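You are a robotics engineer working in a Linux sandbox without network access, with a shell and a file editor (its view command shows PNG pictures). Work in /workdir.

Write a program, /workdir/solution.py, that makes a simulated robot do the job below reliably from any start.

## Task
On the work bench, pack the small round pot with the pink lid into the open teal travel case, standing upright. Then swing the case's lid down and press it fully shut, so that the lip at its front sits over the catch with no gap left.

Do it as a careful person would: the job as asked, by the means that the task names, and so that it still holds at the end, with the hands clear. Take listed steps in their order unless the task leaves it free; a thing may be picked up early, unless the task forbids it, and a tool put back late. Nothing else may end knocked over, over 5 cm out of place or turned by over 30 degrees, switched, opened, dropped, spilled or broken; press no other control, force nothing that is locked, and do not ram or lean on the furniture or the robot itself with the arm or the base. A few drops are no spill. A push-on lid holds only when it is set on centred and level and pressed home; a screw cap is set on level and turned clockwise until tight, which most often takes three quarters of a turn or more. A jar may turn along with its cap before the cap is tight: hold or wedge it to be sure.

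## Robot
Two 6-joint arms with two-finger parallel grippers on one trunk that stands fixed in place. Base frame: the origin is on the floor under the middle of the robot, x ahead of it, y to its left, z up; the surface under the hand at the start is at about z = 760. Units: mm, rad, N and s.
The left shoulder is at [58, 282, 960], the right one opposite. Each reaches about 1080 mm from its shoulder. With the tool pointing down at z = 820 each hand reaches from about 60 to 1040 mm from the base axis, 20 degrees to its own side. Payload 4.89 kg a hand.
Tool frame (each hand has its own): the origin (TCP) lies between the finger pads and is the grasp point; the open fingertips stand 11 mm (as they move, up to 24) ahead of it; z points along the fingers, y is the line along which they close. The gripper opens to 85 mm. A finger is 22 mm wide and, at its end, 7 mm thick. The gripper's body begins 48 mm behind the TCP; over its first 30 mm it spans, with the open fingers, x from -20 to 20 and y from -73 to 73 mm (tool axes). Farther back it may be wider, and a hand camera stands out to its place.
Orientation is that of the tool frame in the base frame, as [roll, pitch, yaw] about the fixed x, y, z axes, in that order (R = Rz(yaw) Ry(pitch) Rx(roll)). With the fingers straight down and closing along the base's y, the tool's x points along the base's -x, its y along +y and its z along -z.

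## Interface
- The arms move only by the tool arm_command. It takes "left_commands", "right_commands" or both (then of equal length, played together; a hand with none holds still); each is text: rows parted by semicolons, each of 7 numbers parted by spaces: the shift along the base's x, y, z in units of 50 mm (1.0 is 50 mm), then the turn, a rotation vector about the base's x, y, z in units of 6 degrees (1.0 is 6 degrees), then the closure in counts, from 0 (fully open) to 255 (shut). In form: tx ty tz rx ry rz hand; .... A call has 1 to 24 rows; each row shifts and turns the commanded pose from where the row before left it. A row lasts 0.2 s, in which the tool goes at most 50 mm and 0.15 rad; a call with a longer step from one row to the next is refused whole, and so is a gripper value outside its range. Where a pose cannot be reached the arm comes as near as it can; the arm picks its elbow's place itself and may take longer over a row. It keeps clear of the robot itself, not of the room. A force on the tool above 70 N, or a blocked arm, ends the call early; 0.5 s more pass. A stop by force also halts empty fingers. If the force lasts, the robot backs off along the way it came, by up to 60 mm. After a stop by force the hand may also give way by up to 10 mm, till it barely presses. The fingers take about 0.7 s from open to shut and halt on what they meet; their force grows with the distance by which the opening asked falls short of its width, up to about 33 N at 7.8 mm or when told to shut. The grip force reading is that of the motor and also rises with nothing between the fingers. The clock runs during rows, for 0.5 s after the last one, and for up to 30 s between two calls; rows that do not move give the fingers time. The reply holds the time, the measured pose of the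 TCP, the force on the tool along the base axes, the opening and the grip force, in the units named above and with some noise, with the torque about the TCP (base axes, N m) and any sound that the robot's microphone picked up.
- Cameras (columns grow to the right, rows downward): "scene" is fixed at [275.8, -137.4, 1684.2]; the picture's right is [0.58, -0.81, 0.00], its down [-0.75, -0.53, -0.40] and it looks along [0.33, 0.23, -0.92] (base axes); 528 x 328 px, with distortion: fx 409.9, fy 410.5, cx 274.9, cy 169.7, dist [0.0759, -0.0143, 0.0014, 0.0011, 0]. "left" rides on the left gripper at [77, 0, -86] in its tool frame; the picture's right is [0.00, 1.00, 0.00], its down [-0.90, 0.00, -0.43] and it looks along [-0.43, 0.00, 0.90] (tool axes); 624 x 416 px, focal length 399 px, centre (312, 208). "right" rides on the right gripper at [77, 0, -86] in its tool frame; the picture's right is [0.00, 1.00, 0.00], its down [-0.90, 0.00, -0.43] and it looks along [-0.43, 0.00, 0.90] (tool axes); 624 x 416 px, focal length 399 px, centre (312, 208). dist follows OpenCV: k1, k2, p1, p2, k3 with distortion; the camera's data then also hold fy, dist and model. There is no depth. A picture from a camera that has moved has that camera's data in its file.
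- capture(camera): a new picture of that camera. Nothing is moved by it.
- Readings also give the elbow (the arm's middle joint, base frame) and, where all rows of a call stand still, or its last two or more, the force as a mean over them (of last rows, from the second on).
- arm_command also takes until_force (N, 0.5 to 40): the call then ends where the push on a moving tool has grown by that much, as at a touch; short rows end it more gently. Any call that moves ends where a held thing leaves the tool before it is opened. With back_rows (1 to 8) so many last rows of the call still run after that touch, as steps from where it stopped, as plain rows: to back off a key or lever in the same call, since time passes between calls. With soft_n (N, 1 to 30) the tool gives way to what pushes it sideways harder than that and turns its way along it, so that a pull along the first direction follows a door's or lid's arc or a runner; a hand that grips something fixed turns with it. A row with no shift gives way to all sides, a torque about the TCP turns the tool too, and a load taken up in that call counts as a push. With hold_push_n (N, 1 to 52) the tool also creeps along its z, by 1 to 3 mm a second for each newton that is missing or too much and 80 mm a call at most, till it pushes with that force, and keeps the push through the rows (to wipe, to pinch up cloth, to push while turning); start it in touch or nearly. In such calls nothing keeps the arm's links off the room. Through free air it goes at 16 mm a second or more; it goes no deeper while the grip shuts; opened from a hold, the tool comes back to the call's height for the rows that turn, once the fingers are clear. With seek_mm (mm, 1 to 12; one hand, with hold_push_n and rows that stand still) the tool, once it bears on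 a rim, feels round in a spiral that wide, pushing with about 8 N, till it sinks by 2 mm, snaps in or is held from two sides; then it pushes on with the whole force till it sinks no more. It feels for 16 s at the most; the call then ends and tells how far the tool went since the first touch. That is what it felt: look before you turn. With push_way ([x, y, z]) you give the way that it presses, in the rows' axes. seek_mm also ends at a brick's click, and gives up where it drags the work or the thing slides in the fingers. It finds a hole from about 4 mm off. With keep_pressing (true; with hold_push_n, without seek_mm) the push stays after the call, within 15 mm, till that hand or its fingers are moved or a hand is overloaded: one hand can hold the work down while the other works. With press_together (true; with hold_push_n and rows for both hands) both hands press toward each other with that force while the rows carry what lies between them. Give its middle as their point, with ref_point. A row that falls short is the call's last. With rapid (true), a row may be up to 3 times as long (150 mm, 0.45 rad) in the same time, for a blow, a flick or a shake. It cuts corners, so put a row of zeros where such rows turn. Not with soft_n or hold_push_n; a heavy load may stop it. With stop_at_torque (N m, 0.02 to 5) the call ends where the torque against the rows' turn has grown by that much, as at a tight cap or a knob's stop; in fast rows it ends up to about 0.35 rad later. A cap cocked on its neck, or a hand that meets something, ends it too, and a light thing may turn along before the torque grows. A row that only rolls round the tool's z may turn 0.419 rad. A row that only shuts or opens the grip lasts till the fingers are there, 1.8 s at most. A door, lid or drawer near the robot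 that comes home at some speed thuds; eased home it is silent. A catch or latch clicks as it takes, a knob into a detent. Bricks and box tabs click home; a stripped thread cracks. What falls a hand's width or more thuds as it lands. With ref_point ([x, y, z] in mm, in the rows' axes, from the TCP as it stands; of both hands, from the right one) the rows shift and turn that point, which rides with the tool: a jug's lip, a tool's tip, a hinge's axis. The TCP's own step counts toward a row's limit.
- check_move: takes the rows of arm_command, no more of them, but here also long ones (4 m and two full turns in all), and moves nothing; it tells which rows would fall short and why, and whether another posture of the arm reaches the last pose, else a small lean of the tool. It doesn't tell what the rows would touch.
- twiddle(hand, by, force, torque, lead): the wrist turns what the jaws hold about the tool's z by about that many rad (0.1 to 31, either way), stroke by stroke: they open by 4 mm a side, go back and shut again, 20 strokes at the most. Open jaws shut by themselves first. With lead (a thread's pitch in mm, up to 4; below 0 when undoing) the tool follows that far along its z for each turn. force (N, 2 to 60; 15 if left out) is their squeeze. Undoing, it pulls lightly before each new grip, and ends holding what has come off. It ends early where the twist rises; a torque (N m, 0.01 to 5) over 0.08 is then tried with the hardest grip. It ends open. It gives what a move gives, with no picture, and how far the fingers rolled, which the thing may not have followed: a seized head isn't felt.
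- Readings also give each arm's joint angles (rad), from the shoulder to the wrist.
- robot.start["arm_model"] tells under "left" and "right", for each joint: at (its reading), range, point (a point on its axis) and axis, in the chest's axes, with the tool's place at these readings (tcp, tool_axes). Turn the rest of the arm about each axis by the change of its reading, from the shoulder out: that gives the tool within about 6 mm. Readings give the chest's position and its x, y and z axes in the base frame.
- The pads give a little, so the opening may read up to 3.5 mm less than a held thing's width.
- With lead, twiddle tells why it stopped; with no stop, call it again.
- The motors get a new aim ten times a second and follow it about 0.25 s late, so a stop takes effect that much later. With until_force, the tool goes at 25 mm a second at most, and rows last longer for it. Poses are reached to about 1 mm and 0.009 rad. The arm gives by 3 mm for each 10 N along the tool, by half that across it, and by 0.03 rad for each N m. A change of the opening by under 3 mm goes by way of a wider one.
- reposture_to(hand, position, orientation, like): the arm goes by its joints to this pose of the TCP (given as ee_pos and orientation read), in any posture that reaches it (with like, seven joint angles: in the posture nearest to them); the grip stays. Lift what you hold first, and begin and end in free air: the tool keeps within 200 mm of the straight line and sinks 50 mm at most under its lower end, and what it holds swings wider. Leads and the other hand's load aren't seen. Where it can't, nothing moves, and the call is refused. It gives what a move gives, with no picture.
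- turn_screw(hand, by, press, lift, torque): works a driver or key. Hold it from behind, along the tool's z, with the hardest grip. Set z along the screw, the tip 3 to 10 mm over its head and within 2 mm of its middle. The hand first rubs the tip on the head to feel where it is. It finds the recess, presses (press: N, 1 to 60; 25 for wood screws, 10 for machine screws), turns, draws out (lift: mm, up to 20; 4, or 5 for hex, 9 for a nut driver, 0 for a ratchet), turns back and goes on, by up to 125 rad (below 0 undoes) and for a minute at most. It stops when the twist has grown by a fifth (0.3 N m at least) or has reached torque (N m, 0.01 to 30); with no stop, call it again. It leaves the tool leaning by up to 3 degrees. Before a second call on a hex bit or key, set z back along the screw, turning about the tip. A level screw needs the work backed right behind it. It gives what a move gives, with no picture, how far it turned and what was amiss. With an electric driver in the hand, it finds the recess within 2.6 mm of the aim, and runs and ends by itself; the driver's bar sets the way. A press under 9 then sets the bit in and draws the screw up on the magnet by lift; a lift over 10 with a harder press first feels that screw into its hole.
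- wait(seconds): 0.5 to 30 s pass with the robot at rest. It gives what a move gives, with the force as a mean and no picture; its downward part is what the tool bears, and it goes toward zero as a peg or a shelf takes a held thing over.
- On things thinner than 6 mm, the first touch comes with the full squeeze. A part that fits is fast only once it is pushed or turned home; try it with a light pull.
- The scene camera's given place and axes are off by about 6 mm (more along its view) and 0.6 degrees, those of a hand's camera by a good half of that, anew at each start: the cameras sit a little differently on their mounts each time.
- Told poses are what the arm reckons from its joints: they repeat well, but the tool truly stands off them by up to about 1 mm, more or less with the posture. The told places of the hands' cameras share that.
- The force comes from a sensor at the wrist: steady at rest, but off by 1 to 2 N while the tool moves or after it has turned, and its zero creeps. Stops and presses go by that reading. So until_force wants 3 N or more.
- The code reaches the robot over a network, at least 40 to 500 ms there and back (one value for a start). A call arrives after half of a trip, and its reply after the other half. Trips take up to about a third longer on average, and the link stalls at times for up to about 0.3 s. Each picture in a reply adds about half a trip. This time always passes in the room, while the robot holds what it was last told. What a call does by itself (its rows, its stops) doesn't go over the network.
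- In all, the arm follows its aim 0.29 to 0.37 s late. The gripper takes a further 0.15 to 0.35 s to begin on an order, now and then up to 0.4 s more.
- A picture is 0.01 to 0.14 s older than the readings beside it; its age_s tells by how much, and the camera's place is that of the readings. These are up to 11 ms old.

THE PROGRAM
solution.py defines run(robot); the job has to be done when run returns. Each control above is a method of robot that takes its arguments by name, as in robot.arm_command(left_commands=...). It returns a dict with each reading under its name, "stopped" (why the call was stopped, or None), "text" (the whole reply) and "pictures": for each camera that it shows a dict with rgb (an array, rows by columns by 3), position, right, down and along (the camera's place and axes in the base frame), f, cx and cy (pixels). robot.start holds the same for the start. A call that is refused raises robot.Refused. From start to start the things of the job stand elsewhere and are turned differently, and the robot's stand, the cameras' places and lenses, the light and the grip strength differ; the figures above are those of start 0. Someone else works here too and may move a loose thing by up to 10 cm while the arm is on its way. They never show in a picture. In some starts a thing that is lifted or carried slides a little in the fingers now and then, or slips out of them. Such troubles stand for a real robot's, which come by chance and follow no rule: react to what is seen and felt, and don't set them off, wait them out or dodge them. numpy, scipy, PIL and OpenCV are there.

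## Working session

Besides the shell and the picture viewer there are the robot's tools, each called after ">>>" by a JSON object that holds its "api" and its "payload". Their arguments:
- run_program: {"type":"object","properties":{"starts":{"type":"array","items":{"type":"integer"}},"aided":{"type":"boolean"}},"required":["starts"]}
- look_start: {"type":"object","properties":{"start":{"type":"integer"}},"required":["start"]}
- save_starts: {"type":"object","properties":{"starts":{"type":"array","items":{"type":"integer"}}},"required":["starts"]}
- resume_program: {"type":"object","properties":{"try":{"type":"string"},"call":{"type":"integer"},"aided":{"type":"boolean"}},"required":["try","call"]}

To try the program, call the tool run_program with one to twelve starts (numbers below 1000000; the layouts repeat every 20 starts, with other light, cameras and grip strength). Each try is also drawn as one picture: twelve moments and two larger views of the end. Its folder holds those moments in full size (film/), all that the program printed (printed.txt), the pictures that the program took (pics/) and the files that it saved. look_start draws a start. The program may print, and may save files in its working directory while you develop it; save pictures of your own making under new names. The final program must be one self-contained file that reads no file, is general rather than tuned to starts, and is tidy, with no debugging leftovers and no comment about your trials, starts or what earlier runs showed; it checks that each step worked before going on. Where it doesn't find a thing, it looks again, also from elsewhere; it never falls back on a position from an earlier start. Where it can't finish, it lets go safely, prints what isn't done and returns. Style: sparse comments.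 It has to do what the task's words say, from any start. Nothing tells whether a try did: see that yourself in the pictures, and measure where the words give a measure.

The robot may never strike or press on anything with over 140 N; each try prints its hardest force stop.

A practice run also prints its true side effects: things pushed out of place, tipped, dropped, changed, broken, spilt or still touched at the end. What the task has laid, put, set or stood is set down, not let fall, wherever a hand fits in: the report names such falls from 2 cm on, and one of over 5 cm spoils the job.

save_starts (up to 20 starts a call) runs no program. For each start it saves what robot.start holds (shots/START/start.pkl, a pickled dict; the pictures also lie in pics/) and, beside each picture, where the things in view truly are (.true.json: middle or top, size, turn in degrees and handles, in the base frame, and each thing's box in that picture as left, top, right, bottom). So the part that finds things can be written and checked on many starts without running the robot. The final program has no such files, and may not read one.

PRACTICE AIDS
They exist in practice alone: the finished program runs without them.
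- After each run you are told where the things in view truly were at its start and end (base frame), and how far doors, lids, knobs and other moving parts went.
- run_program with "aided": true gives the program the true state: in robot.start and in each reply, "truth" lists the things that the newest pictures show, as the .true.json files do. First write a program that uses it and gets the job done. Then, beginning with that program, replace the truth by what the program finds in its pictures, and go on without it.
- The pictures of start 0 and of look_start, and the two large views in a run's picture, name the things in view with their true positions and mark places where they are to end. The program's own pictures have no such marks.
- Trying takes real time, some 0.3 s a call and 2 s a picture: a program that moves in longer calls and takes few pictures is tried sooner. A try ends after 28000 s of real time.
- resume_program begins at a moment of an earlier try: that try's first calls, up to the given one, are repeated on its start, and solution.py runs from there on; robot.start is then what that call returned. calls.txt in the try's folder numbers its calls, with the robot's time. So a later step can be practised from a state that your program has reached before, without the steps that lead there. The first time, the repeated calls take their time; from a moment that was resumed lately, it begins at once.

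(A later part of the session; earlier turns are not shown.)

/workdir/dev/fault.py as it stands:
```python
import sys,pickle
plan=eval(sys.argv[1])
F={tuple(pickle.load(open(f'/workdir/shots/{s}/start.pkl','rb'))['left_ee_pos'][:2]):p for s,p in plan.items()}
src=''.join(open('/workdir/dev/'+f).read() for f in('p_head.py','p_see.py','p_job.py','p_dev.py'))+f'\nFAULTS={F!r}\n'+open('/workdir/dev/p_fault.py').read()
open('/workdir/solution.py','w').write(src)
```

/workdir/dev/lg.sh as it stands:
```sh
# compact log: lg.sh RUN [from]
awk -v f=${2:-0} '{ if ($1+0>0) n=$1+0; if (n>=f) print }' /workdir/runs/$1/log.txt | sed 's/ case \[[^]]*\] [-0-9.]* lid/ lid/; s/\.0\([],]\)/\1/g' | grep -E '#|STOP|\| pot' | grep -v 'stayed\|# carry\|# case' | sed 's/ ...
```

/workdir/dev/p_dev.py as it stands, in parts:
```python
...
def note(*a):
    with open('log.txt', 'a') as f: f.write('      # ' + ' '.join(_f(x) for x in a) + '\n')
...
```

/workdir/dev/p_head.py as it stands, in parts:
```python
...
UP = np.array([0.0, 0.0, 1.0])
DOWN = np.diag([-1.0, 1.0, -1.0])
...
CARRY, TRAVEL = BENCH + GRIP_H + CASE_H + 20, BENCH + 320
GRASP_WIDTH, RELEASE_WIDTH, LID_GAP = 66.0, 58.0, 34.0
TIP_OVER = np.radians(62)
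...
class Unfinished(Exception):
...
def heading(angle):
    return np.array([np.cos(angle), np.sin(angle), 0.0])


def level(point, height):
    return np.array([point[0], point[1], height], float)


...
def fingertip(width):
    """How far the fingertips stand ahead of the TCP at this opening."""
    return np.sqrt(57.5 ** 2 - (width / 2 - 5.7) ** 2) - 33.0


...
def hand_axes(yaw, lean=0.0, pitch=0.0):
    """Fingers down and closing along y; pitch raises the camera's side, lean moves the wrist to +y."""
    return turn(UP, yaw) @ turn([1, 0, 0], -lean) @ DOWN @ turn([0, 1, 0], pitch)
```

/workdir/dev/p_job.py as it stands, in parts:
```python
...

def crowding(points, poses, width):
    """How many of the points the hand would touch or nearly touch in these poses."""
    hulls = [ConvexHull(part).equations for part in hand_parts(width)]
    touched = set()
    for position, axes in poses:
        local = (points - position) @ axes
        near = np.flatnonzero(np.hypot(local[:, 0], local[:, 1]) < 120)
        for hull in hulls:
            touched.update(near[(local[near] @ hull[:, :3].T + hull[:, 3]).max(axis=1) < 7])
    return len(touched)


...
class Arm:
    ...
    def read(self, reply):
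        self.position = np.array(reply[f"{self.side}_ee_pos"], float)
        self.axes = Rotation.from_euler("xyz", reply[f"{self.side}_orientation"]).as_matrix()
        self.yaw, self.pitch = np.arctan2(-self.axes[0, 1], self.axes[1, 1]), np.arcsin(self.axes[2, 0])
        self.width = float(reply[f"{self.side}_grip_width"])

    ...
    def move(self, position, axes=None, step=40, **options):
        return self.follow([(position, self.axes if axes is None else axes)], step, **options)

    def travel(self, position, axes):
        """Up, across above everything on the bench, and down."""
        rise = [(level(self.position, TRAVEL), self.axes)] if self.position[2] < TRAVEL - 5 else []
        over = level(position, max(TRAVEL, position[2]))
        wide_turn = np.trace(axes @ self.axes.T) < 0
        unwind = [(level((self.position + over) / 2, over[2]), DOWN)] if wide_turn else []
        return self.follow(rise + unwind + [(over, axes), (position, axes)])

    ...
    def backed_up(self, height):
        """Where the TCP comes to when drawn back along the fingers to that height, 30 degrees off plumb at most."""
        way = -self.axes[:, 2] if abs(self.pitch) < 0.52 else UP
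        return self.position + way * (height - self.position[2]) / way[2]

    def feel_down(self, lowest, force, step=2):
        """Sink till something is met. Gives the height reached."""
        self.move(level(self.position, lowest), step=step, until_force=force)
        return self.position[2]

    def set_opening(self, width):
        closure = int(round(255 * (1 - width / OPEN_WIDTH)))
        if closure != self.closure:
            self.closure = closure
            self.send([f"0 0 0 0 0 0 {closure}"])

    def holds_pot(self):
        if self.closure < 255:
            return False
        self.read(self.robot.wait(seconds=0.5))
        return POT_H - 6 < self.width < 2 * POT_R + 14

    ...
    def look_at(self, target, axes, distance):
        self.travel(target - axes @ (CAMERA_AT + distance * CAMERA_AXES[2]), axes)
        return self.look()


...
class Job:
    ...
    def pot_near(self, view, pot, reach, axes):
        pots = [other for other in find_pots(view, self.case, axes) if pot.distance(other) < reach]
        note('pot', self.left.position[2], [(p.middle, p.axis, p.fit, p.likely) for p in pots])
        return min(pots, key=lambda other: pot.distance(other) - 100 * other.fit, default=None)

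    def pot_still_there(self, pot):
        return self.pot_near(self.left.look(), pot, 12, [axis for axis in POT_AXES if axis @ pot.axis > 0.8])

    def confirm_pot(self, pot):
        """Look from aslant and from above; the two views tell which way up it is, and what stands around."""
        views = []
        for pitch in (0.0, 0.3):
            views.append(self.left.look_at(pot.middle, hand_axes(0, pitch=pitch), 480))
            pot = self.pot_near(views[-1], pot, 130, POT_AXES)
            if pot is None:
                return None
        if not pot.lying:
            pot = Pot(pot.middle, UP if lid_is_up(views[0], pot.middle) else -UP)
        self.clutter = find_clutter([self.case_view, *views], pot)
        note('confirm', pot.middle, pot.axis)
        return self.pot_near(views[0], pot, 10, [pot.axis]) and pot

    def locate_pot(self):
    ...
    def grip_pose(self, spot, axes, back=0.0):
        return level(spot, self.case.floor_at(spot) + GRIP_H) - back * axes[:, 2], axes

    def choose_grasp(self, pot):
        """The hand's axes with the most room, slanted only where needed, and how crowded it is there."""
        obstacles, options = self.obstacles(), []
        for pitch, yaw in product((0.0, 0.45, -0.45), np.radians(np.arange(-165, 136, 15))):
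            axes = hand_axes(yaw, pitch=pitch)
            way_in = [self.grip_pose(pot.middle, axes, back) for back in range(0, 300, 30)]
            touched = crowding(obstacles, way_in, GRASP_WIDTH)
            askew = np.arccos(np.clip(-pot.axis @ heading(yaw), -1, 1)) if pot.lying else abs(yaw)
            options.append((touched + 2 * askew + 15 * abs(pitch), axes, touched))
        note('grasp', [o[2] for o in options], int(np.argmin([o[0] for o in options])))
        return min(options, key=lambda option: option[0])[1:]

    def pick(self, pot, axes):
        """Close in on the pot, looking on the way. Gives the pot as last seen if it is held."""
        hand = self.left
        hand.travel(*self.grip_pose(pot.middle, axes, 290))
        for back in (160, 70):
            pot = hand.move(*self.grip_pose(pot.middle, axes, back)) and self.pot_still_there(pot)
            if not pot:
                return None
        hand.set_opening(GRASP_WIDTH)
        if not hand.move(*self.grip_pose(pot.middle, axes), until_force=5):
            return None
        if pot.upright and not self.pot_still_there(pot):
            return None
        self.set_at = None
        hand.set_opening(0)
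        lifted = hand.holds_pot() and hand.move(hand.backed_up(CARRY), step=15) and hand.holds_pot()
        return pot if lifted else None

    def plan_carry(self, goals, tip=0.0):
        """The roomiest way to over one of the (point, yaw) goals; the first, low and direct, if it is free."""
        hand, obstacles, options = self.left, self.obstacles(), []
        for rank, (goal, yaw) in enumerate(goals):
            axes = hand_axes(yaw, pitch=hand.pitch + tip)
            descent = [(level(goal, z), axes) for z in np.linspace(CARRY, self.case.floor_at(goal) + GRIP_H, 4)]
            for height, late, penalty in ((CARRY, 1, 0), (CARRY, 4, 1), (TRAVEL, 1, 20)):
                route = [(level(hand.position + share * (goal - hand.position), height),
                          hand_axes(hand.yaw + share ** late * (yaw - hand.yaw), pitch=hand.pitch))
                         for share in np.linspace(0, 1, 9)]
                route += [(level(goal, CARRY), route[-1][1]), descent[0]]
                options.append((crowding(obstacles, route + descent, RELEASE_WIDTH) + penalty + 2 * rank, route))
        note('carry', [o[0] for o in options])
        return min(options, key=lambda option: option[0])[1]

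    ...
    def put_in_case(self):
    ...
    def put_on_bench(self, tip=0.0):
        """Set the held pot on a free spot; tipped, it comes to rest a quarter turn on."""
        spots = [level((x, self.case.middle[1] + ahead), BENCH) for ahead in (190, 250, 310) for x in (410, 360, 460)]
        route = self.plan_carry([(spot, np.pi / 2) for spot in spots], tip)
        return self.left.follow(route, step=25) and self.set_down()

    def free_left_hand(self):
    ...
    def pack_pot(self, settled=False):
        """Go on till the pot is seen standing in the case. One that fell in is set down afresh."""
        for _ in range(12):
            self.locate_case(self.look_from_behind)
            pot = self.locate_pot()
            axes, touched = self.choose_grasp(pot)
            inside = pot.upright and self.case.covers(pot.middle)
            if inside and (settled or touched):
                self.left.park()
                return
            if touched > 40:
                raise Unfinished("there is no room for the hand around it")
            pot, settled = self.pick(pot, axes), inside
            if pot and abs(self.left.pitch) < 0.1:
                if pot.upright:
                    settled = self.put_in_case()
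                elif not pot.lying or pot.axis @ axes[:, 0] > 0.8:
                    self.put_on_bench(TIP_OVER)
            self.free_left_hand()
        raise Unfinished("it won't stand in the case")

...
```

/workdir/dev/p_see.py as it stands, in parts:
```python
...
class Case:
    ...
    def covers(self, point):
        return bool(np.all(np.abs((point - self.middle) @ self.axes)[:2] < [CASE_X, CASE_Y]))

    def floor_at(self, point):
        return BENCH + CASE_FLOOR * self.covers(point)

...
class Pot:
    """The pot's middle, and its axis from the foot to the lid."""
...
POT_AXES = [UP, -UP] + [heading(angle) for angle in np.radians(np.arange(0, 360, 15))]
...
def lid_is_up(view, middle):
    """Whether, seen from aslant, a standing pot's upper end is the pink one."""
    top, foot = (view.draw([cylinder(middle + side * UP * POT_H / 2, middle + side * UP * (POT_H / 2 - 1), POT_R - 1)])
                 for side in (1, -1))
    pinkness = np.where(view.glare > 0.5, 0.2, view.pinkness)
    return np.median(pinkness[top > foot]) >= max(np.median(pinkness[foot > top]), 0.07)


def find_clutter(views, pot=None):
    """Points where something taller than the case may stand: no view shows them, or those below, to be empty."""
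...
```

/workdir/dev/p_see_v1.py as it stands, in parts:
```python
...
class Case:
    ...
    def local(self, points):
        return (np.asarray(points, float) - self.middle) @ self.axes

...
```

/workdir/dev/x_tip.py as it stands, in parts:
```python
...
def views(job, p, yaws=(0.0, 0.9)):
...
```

View /workdir/runs/019_start40/film.png

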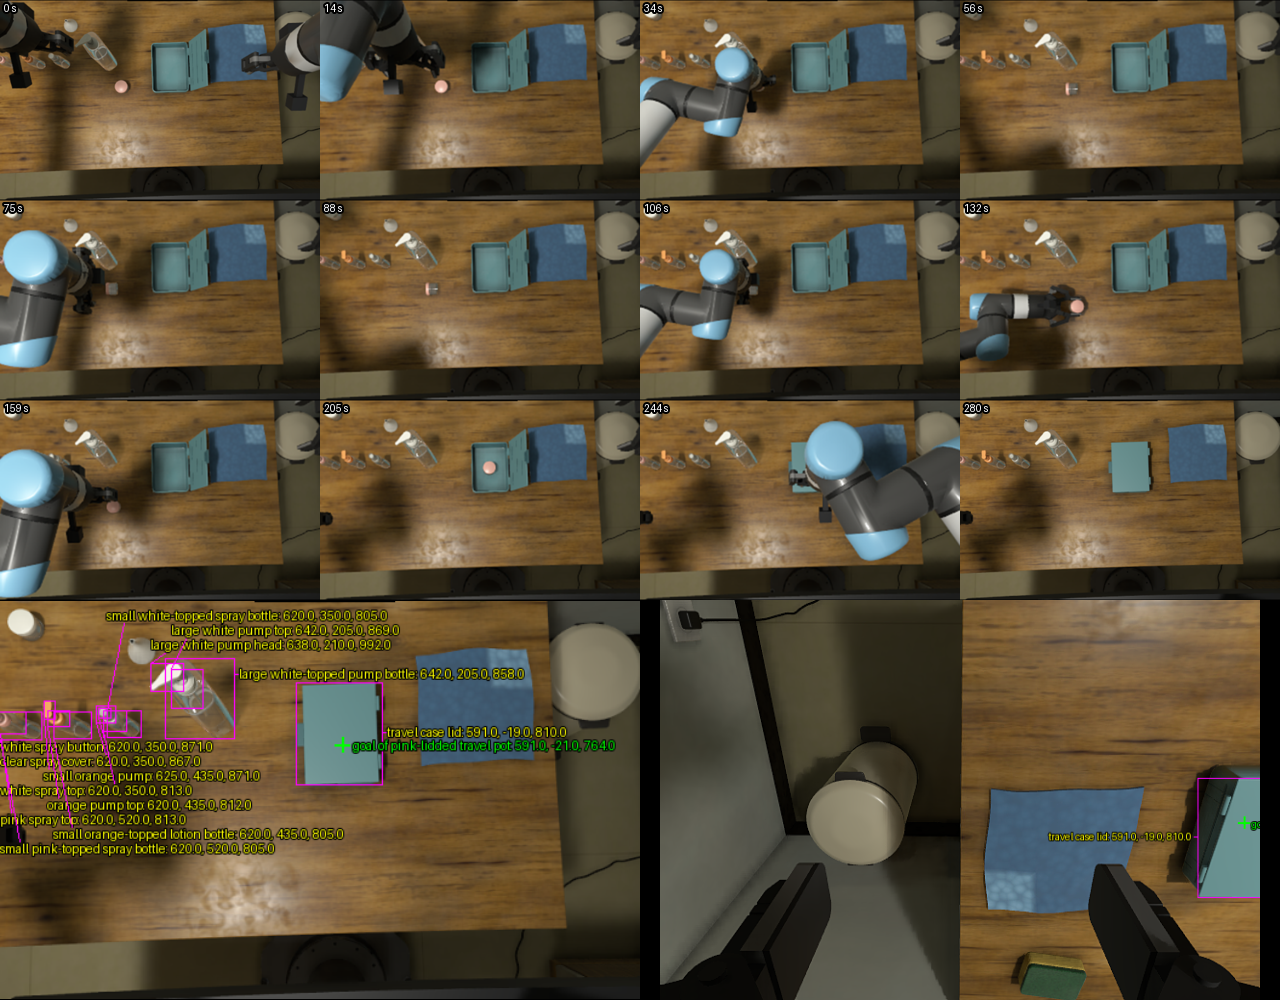

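```bash
cd /workdir/dev && sed -n '/^29 /,/^66 /p' ../runs/019_start40/log.txt | cut -c1-200; echo; grep -h -B1 '# confirm' ../runs/01[6-9]*/log.txt | grep '# pot' | sed 's/.*(\[/[/' | sort -t, -k7 | awk '{print}' | cut -c1-90 | sort -k7 | head -70
```

```text
29 [None] capture right
      # case [590.7, -17.62, -0.01, 1.89]
30 [None] capture scene
31 [52.8] l [512.1, 582.3, 1128.5] F[0.3, 0.0, -0.5] w85.3
32 [None] capture left
      # pot 1128.50 (([636.6, 515.3, 782.0], [1.0, 0.0, 0.0], 0.48, True))
33 [56.0] l [615.1, 514.9, 1152.2] F[0.1, -0.4, -0.5] w85.3
34 [None] capture left
      # pot 1152.20 (([626.4, 520.6, 778.0], [-0.0, -0.0, -1.0], 0.43, True))
      # confirm [626.4, 520.6, 778.0] [-0.0, -0.0, -1.0]
      # pot 1152.20 ()
35 [60.6] l [405.3, 188.8, 1129.0] F[0.3, -0.5, 0.2] w85.3
36 [None] capture left
      # pot 1129.00 (([526.3, 184.1, 782.0], [0.0, 1.0, 0.0], 0.81, True))
37 [63.3] l [505.0, 184.2, 1152.4] F[-0.2, -0.5, -0.3] w85.3
38 [None] capture left
      # pot 1152.40 (([525.6, 184.0, 782.0], [0.0, 1.0, 0.0], 0.82, True), ([651.2, 195.7, 782.0], [0.5, -0.9, 0.0], 0.73, True))
      # confirm [525.6, 184.0, 782.0] [0.0, 1.0, 0.0]
      # pot 1152.40 (([526.3, 184.1, 782.0], [0.0, 1.0, 0.0], 0.81, True))
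      # grasp (99, 59, 0, 0, 10, 0, 4, 8, 0, 0, 0, 0, 0, 0, 0, 0, 10, 0, 4, 8, 0, 0, 0, 0, 0, 0, 0, 1, 11, 57, 72, 79, 98, 109, 92, 71, 66, 21, 0, 0, 0, 0, 194, 134, 75, 82, 21, 0, 0, 0, 0, 0, 10, 9, 
39 [68.8] l [526.0, 184.2, 1077.6] F[-1.1, -0.1, 1.7] w85.3
40 [70.6] l [525.0, 184.0, 948.0] F[-1.3, -0.1, 1.9] w85.3
41 [None] capture left
      # pot 948.00 (([526.5, 184.2, 782.0], [0.0, 1.0, 0.0], 0.91, True))
42 [72.9] l [532.8, 182.5, 885.0] F[-4.1, -0.1, 55.5] w85.6
43 [74.9] l [500.6, 182.1, 1053.1] F[-1.5, 0.1, 1.0] w85.3
44 [79.0] l [418.5, 379.4, 1130.3] F[0.5, -0.2, -0.4] w85.3
45 [80.4] r [590.8, -285.1, 1170.9] F[-0.8, -1.7, -4.0] w85.3
46 [None] capture right
      # case [590.69, -17.55, -0.01, 1.89]
47 [None] capture scene
48 [84.5] l [512.6, 582.6, 1129.3] F[0.1, -0.4, -0.1] w85.3
49 [None] capture left
      # pot 1129.30 (([635.8, 515.1, 782.0], [1.0, 0.0, 0.0], 0.48, True))
50 [87.8] l [614.7, 514.6, 1151.9] F[-0.3, -0.2, -0.6] w85.3
51 [None] capture left
      # pot 1151.90 (([626.3, 520.3, 778.0], [-0.0, -0.0, -1.0], 0.44, True))
      # confirm [626.3, 520.3, 778.0] [-0.0, -0.0, -1.0]
      # pot 1151.90 ()
52 [92.2] l [403.1, 188.3, 1129.1] F[0.1, 0.1, 0.1] w85.3
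53 [None] capture left
      # pot 1129.10 (([525.8, 184.0, 782.0], [0.0, 1.0, 0.0], 0.77, True))
54 [94.9] l [505.1, 184.2, 1151.8] F[-0.1, -0.7, -0.6] w85.3
55 [None] capture left
      # pot 1151.80 (([525.2, 184.3, 782.0], [0.0, 1.0, 0.0], 0.85, True), ([652.9, 195.0, 782.0], [0.5, -0.9, 0.0], 0.73, True))
      # confirm [525.2, 184.3, 782.0] [0.0, 1.0, 0.0]
      # pot 1151.80 (([525.8, 184.0, 782.0], [0.0, 1.0, 0.0], 0.77, True))
      # grasp (94, 51, 0, 0, 10, 0, 4, 8, 0, 0, 0, 0, 0, 0, 0, 0, 10, 0, 4, 8, 0, 0, 0, 0, 0, 0, 0, 1, 11, 57, 66, 74, 92, 95, 81, 64, 60, 21, 0, 0, 0, 0, 187, 121, 68, 73, 21, 0, 0, 0, 0, 0, 9, 9, 2,
56 [100.1] l [524.2, 184.6, 1079.1] F[-1.4, 0.3, 1.6] w85.3
57 [101.9] l [525.0, 184.1, 947.5] F[-1.1, -0.2, 0.9] w85.3
58 [None] capture left
      # pot 947.50 (([526.3, 184.1, 782.0], [0.0, 1.0, 0.0], 0.91, True))
59 [104.1] l [526.4, 183.9, 858.3] F[-0.8, 0.7, 1.3] w85.3
60 [None] capture left
      # pot 858.30 (([525.8, 184.8, 782.0], [0.0, 1.0, 0.0], 0.94, True))
61 [106.3] l [526.6, 184.0, 858.1] F[-1.5, 0.0, 1.3] w66.4
62 [110.0] l [525.3, 185.1, 788.1] F[-0.2, 0.0, 0.0] w66.4 uf5
63 [112.4] l [525.3, 185.1, 788.3] F[0.3, 0.5, 0.4] w42.9
64 [113.8] l [525.3, 185.1, 788.4] F[0.2, 0.3, -0.2] w42.9
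65 [115.8] l [525.4, 185.1, 855.6] F[0.1, -0.2, -0.7] w42.9 | pot [525.0, 183.0, 849.0] 89 case [591.0, -20.0, 764.0] 180.0 lid 108.0
66 [117.1] l [525.5, 185.1, 855.5] F[-0.3, 0.0, -0.3] w42.9

[625.3, 518.2, 778.0], [-0.0, -0.0, -1.0], 0.41, True))
[625.7, 518.3, 778.0], [-0.0, -0.0, -1.0], 0.41, True))
[626.4, 520.6, 778.0], [-0.0, -0.0, -1.0], 0.43, True))
[626.3, 520.3, 778.0], [-0.0, -0.0, -1.0], 0.44, True))
[395.0, -119.0, 786.0], [0.3, 1.0, 0.0], 0.69, True))
[412.0, 70.2, 782.0], [-1.0, 0.0, 0.0], 0.69, True))
[651.2, 195.7, 782.0], [0.5, -0.9, 0.0], 0.73, True))
[652.9, 195.0, 782.0], [0.5, -0.9, 0.0], 0.73, True))
[410.1, 180.9, 782.0], [-0.0, -1.0, 0.0], 0.74, True))
[282.0, 167.8, 782.0], [-0.7, -0.7, 0.0], 0.76, True))
[407.4, 153.2, 778.0], [-0.0, -0.0, -1.0], 0.98, True))
[408.5, 159.6, 778.0], [0.0, 0.0, 1.0], 1.08, True))
[491.6, -86.3, 782.0], [0.0, 0.0, 1.0], 1.11, True))
[596.1, -9.9, 782.0], [0.0, 0.0, 1.0], 1.12, True))
[335.8, -121.8, 782.0], [0.0, 0.0, 1.0], 1.34, True))
[294.9, 120.7, 778.0], [0.0, 0.0, 1.0], 1.39, False))
[538.1, -12.3, 782.0], [0.0, 0.0, 1.0], 1.44, True))
[407.9, 187.7, 778.0], [0.0, 0.0, 1.0], 1.45, True))
[501.9, -45.9, 782.0], [0.0, 0.0, 1.0], 1.45, True))
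[479.8, 159.8, 778.0], [0.0, 0.0, 1.0], 1.47, True))
[591.8, -17.9, 782.0], [0.0, 0.0, 1.0], 1.47, True))
[295.1, 98.0, 778.0], [0.0, 0.0, 1.0], 1.49, True))
[412.5, 153.3, 778.0], [0.0, 0.0, 1.0], 1.50, True))
[451.6, 151.1, 778.0], [0.0, 0.0, 1.0], 1.52, True))
[479.8, 182.2, 778.0], [0.0, 0.0, 1.0], 1.52, True))
[463.6, 179.1, 778.0], [0.0, 0.0, 1.0], 1.54, True))
[531.4, 150.4, 778.0], [0.0, 0.0, 1.0], 1.54, True))
```

```bash
cd /workdir/dev && python3 - <<'E'
import pickle,glob
for r,names in (('019_start40',['large white-topped pump bottle']),('019_start46',['case'])):
    last=None
    for f in sorted(glob.glob(f'/workdir/runs/{r}/v*.pkl')):
        d=pickle.load(open(f,'rb'))
        for t in d['truth'] or []:
            if t['name'] in names:
                p=(t.get('centre',t.get('top')),t.get('yaw'))
                if p!=last: print(r,f[-16:],p); last=p
E
sed -n '/^40 /,/^53 /p' ../runs/019_start46/log.txt | cut -c1-330
```

```text
019_start40 40/v007_left.pkl ([635.0, 205.0, 858.0], -146.0)
019_start40 0/v046_right.pkl ([637.0, 205.0, 858.0], -146.0)
019_start40 40/v060_left.pkl ([642.0, 205.0, 858.0], -145.0)
019_start46 6/v002_scene.pkl ([342.0, -93.0, 764.0], 172.0)
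019_start46 6/v037_right.pkl ([337.0, -117.0, 764.0], 174.0)
019_start46 6/v143_right.pkl ([337.0, -118.0, 764.0], 174.0)
40 [None] capture left
      # pot 1133.70 (([395.4, -120.1, 786.0], [0.3, 1.0, 0.0], 0.78, True))
41 [62.1] l [374.6, -120.4, 1156.2] F[-0.2, 0.7, -0.4] w84.8
42 [None] capture left
      # pot 1156.20 (([395.0, -119.0, 786.0], [0.3, 1.0, 0.0], 0.69, True))
      # confirm [395.0, -119.0, 786.0] [0.3, 1.0, 0.0]
      # pot 1156.20 (([395.4, -120.1, 786.0], [0.3, 1.0, 0.0], 0.78, True))
      # grasp (30, 28, 26, 18, 18, 18, 19, 24, 31, 29, 14, 13, 30, 30, 45, 67, 89, 78, 52, 25, 31, 48, 63, 111, 117, 105, 92, 64, 52, 63, 46, 38, 29, 32, 32, 29, 20, 18, 22, 22, 26, 37, 32, 32, 29, 20, 18, 22, 22, 26, 39, 32, 20, 25, 58, 195, 228, 163, 139, 117, 83, 58, 63) 11
43 [64.9] l [395.0, -119.0, 1082.0] F[0.0, 0.3, -0.2] w84.8
44 [66.4] l [395.5, -119.6, 952.1] F[-0.1, 0.3, -0.2] w84.8
45 [None] capture left
      # pot 952.10 (([395.3, -119.2, 786.0], [0.3, 1.0, 0.0], 0.78, True))
46 [68.0] l [395.0, -118.9, 861.8] F[-0.2, 0.1, -0.1] w84.8
47 [None] capture left
      # pot 861.80 (([395.4, -118.9, 786.0], [0.3, 1.0, 0.0], 0.76, True))
48 [69.5] l [394.9, -119.1, 861.8] F[0.0, -0.2, 0.1] w65.9
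49 [73.0] l [395.5, -118.4, 792.4] F[0.1, 0.2, -0.1] w65.9 uf5
50 [78.8] l [395.6, -118.4, 792.4] F[0.3, -0.1, -0.1] w35.5 | pot [396.0, -119.0, 786.0] 90 case [337.0, -117.0, 764.0] 174.0 lid 108.0
51 [79.8] l [395.6, -118.4, 792.4] F[0.2, 0.1, 0.0] w35.5
52 [81.6] l [395.4, -118.7, 855.5] F[0.5, 0.1, -0.8] w35.5 | pot [396.0, -119.0, 849.0] 90 case [337.0, -117.0, 764.0] 174.0 lid 108.0
53 [82.7] l [395.5, -118.7, 855.6] F[0.1, 0.5, -0.7] w35.5
```

```bash
cd /workdir/dev && bash lg.sh 019_start43 20 150 | grep -v '# grasp' | head -90
```

```text
20 [27.9] l [479.9, 160.1, 855.2] w44.1 | pot [480, 160, 844] 0
23 [32.2] l [509.3, 75.2, 855.6] w44.1 | pot [509, 75, 844] 1
      # STAGED DROP 3 10 10
25 [35.3] l [539.1, -9.7, 856.4] w44.1 | pot [539, -10, 845] 0
26 [36.9] l [539.1, -9.7, 856.4] w55.6 | pot [593, -10, 792] 141
      # pot 1129.80 (([593.1, -10.6, 782], [0, 0, 1], 0.90, True))
      # pot 1152.20 (([596.1, -9.9, 782], [0, 0, 1], 1.12, True))
      # confirm [596.1, -9.9, 782] [-0, -0, -1]
      # pot 1152.20 (([601.3, -10.6, 782], [-0, -0, -1], 0.83, True))
      # pot 952.60 (([597.9, -11.8, 782], [-0, -0, -1], 0.89, True))
      # pot 862.40 (([599.2, -12.9, 782], [-0, -0, -1], 0.82, True))
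48 [70] l [598.7, -12.7, 791.5] w43.7 | pot [594, -12, 791] 148
50 [72.9] l [598.9, -12.9, 856.6] w43.7 | pot [594, -12, 856] 148
52 [80] l [410.7, 179.4, 856.2] w43.7 | pot [411, 175, 859] 174
53 [81.5] l [410.5, 179, 855.7] w43.7 | pot [411, 176, 860] 150
54 [84.5] l [410.5, 179.2, 804.1] w43.7 uf4 | pot [411, 176, 808] 150
56 [88.7] l [410.4, 178.9, 782.4] w43.7 uf4 | pot [411, 176, 787] 150
      # down (804.10, 782.40, 782.40)
59 [92.3] l [410.4, 178.9, 782.4] w58.0 | pot [411, 159, 779] 180
      # pot 1125.40 (([413.9, 159.6, 778], [-0, -0, -1], 0.85, True))
      # pot 1147.70 (([408.5, 159.6, 778], [0, 0, 1], 1.08, True))
      # confirm [408.5, 159.6, 778] [-0, -0, -1]
      # pot 1147.70 (([413.9, 159.6, 778], [-0, -0, -1], 0.85, True))
      # pot 948.00 (([413.3, 159, 778], [-0, -0, -1], 0.62, True))
      # pot 857.90 (([413.1, 158.8, 778], [-0, -0, -1], 0.60, True))
78 [121.8] l [412.9, 159.3, 855.8] w42.8 | pot [411, 159, 846] 180
80 [128.7] l [409.9, 179.1, 856.6] w42.8 | pot [410, 172, 850] 143
81 [130.3] l [410.5, 180, 855.4] w42.8 | pot [410, 170, 853] 118
82 [133.2] l [410.2, 179.8, 804.3] w42.8 uf4 | pot [410, 170, 801] 118
83 [134.3] l [410.1, 179.8, 804.3] w42.8 | pot [410, 170, 802] 118
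84 [136.8] l [410.4, 179.8, 790.3] w42.8 uf4 STOP stopped in row 10 (left hand): | pot [410, 170, 788] 118
86 [139] l [410.4, 179.8, 790.3] w42.8 uf4 STOP stopped in row 3 (left hand): 
      # down (804.30, 790.30, 790.30)
87 [140.4] l [410.3, 179.8, 790.3] w58.0 | pot [410, 182, 781] 89
      # pot 1125.50 (([410, 181, 782], [-0, -1, 0], 0.68, True))
      # pot 1151.40 (([410.1, 180.9, 782], [-0, -1, 0], 0.74, True))
      # confirm [410.1, 180.9, 782] [-0, -1, 0]
      # pot 1151.40 (([410, 181, 782], [-0, -1, 0], 0.68, True))
      # pot 948.10 (([410.5, 181.8, 782], [-0, -1, 0], 0.68, True))
      # pot 858.30 (([410.9, 181.6, 782], [-0, -1, 0], 0.78, True))
104 [169] l [410.4, 181.9, 788.1] w42.8 | pot [410, 182, 781] 88
106 [171.8] l [410.2, 182, 855.9] w42.8 | pot [410, 182, 849] 88
108 [177.9] l [411, 179.3, 856] w42.8 | pot [410, 174, 852] 26
109 [180.9] l [410.8, 179.3, 804.4] w42.8 uf4 | pot [410, 174, 801] 26
111 [184.8] l [410.4, 179.4, 787.1] w42.8 uf4 STOP stopped in row 12 (left hand): | pot [410, 174, 784] 26
113 [187.1] l [410.4, 179.4, 787.1] w42.8 uf4 STOP stopped in row 3 (left hand): 
      # down (804.40, 787.10, 787.10)
114 [188.4] l [410.3, 179.4, 787.1] w57.5 | pot [408, 188, 777] 0
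      # pot 1125.30 (([407.1, 187.5, 778], [0, 0, 1], 1.20, True))
      # pot 1148.00 (([407.9, 187.7, 778], [0, 0, 1], 1.45, True))
      # confirm [407.9, 187.7, 778] [0, 0, 1]
      # pot 1148.00 (([407.1, 187.5, 778], [0, 0, 1], 1.20, True))
      # pot 947.10 (([407.6, 187.5, 778], [0, 0, 1], 1.26, True))
      # pot 858.50 (([407.3, 187.3, 778], [0, 0, 1], 1.18, True))
      # pot 787.80 (([406.4, 187.7, 778], [0, 0, 1], 1.05, True))
134 [217.6] l [406.3, 187.5, 855.6] w42.4 | pot [408, 188, 845] 0
137 [221.9] l [473.8, 88.2, 855.8] w42.4 | pot [475, 87, 845] 0
138 [None] capture right | pot [474, 87, 845] 0
139 [225] l [538.7, -10.6, 856.2] w42.4 | pot [539, -12, 845] 0
141 [228.3] l [539, -10.6, 808.2] w42.4 uf4 | pot [539, -12, 797] 0
143 [232.3] l [538.9, -10.7, 792.1] w42.4 uf4 STOP stopped in row 12 (left hand): | pot [539, -12, 781] 0
145 [234.7] l [539, -10.8, 792.1] w42.4 uf4 STOP stopped in row 4 (left hand): 
      # down (808.20, 792.10, 792.10)
      # pot 1129.00 (([537.5, -12.2, 782], [0, 0, 1], 1.19, True))
      # pot 1152.20 (([538.1, -12.3, 782], [0, 0, 1], 1.44, True))
      # confirm [538.1, -12.3, 782] [0, 0, 1]
      # pot 1152.20 (([537.5, -12.2, 782], [0, 0, 1], 1.19, True))
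      # swing -45 (0, 0, 0, 0)
163 [271.4] r [494.2, 37.9, 848.8] w34.0 | pot [539, -12, 781] 0 lid 9.7
164 [273] r [494.5, 47.5, 852.6] w34.0 | pot [539, -12, 781] 0 lid 1.7
172 [288.1] r [539.8, 38.7, 836.6] w0.0 uf15 STOP stopped in row 17 (right hand) HEARD thud | pot [539, -12, 781] 0 lid -0.0
176 [293.8] r [538.7, 38.9, 836.8] w0.0 uf3 STOP stopped in row 11 (right hand)
180 [300.2] r [539.4, -56, 836.4] w0.0 uf3 STOP stopped in row 12 (right hand)
      # touch (836.60, 836.80, 836.40)
```

```bash
cd /workdir/dev && cp p_job.py p_job_v3.py && python3 - <<'E'
s=open('p_job.py').read()
def rep(a,b):
    global s
    assert s.count(a)==1,a
    s=s.replace(a,b)
rep('''        views = []
        for pitch in (0.0, 0.3):
            views.append(self.left.look_at(pot.middle, hand_axes(0, pitch=pitch), 480))
            pot = self.pot_near(views[-1], pot, 130, POT_AXES)
            if pot is None:
                return None
        if not pot.lying:
            pot = Pot(pot.middle, UP if lid_is_up(views[0], pot.middle) else -UP)
        self.clutter = find_clutter([self.case_view, *views], pot)
        note('confirm', pot.middle, pot.axis)
        return self.pot_near(views[0], pot, 10, [pot.axis]) and pot
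''','''        aslant = self.left.look_at(pot.middle, DOWN, 480)
        pot = self.pot_near(aslant, pot, 130, POT_AXES) or pot
        above = self.left.look_at(pot.middle, hand_axes(0, pitch=0.3), 480)
        pot = self.pot_near(above, pot, 130, POT_AXES)
        if pot is None or pot.fit < 0.55:
            return None
        if not pot.lying:
            pot = Pot(pot.middle, UP if lid_is_up(aslant, pot.middle) else -UP)
        self.clutter = find_clutter([self.case_view, aslant, above], pot)
        note('confirm', pot.middle, pot.axis)
        return pot if self.case.covers(pot.middle) or self.pot_near(aslant, pot, 10, [pot.axis]) else None
''')
rep('''            touched = crowding(obstacles, way_in, GRASP_WIDTH)
            askew = np.arccos(np.clip(-pot.axis @ heading(yaw), -1, 1)) if pot.lying else abs(yaw)
            options.append((touched + 2 * askew + 15 * abs(pitch), axes, touched))
''','''            tips = [pot.middle + side * (GRASP_WIDTH / 2 + 8) * axes[:, 1] for side in (-1, 1)]
            wall_between = any(self.case.covers(tip) != self.case.covers(pot.middle) for tip in tips)
            touched = crowding(obstacles, way_in, GRASP_WIDTH) + 100 * wall_between
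            near = crowding(self.clutter, way_in, GRASP_WIDTH, margin=22)
            askew = np.arccos(np.clip(-pot.axis @ heading(yaw), -1, 1)) if pot.lying else abs(yaw)
            options.append((touched + 0.1 * near + 2 * askew + 15 * abs(pitch), axes, touched))
''')
rep('''def crowding(points, poses, width):
    """How many of the points the hand would touch or nearly touch in these poses."""''','''def crowding(points, poses, width, margin=7):
    """How many of the points come within the margin of the hand in these poses."""''')
rep("np.hypot(local[:, 0], local[:, 1]) < 120)","np.hypot(local[:, 0], local[:, 1]) < 110 + margin)")
rep(".max(axis=1) < 7])",".max(axis=1) < margin])")
rep('''        hand.travel(*self.grip_pose(pot.middle, axes, 290))
        for back in (160, 70):
            pot = hand.move(*self.grip_pose(pot.middle, axes, back)) and self.pot_still_there(pot)
            if not pot:
                return None
        hand.set_opening(GRASP_WIDTH)
        if not hand.move(*self.grip_pose(pot.middle, axes), until_force=5):
''','''        hand.set_opening(GRASP_WIDTH)
        hand.travel(*self.grip_pose(pot.middle, axes, 290))
        for back in (160, 70):
            pot = hand.move(*self.grip_pose(pot.middle, axes, back), until_force=5) and self.pot_still_there(pot)
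            if not pot:
                return None
        if not hand.move(*self.grip_pose(pot.middle, axes), until_force=5):
''')
rep('''    def plan_carry(''','''    def draw_from_corner(self, pot):
        """Press lightly on a pot that fell into a corner of the case, and slide it toward the middle."""
        hand, way = self.left, level(self.case.middle - pot.middle, 0)
        touch = 2 * pot.middle[2] - self.case.floor_at(pot.middle) + fingertip(0)
        hand.set_opening(0)
        hand.travel(level(pot.middle, TRAVEL), hand_axes(self.case.yaw - np.pi / 2))
        if hand.feel_down(touch + 12, 4, step=20) < touch + 14 and hand.feel_down(touch - 6, 3) > touch - 4:
            hand.move(hand.position + (pot.axis * (way @ pot.axis) if pot.lying else way), step=4, hold_push_n=3)
        hand.move(level(hand.position, TRAVEL))

    def plan_carry(''')
rep('''            if touched > 40:
                raise Unfinished("there is no room for the hand around it")
            pot, settled = self.pick(pot, axes), inside
            if pot and abs(self.left.pitch) < 0.1:
                if pot.upright:
                    settled = self.put_in_case()
                elif not pot.lying or pot.axis @ axes[:, 0] > 0.8:
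                    self.put_on_bench(TIP_OVER)
            self.free_left_hand()
''','''            settled = inside
            if touched > 40:
                if not self.case.covers(pot.middle):
                    raise Unfinished("there is no room for the hand around it")
                self.draw_from_corner(pot)
            elif self.pick(pot, axes) and abs(self.left.pitch) < 0.1:
                if pot.upright:
                    settled = self.put_in_case()
                elif not pot.lying or pot.axis @ axes[:, 0] > 0.8:
                    self.put_on_bench(TIP_OVER)
            self.free_left_hand()
''')
rep('''"""Close in on the pot, looking on the way. Gives the pot as last seen if it is held."""''','''"""Close in on the pot, looking on the way, and lift it. True if it is held."""''')
rep('''            if not pot:
                return None
        if not hand.move(*self.grip_pose(pot.middle, axes), until_force=5):
            return None
        if pot.upright and not self.pot_still_there(pot):
            return None
''','''            if not pot:
                return False
        if not hand.move(*self.grip_pose(pot.middle, axes), until_force=5):
            return False
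        if pot.upright and not self.pot_still_there(pot):
            return False
''')
rep('''        lifted = hand.holds_pot() and hand.move(hand.backed_up(CARRY), step=15) and hand.holds_pot()
        return pot if lifted else None
''','''        return hand.holds_pot() and hand.move(hand.backed_up(CARRY), step=15) and hand.holds_pot()
''')
open('p_job.py','w').write(s)
E
python3 fault.py "{45:{3:(1,(0,0,0,0,1.2,0))}, 40:{1:(1,None)}, 44:{3:(1,(0,0,0,0,-0.8,0))}, 49:{3:(1,(0.1,0.05,0,0,-0.6,0))}, 50:{3:(1,(-0.1,0.05,0,0,0.7,0))}}"
```

```text
(no output)
```

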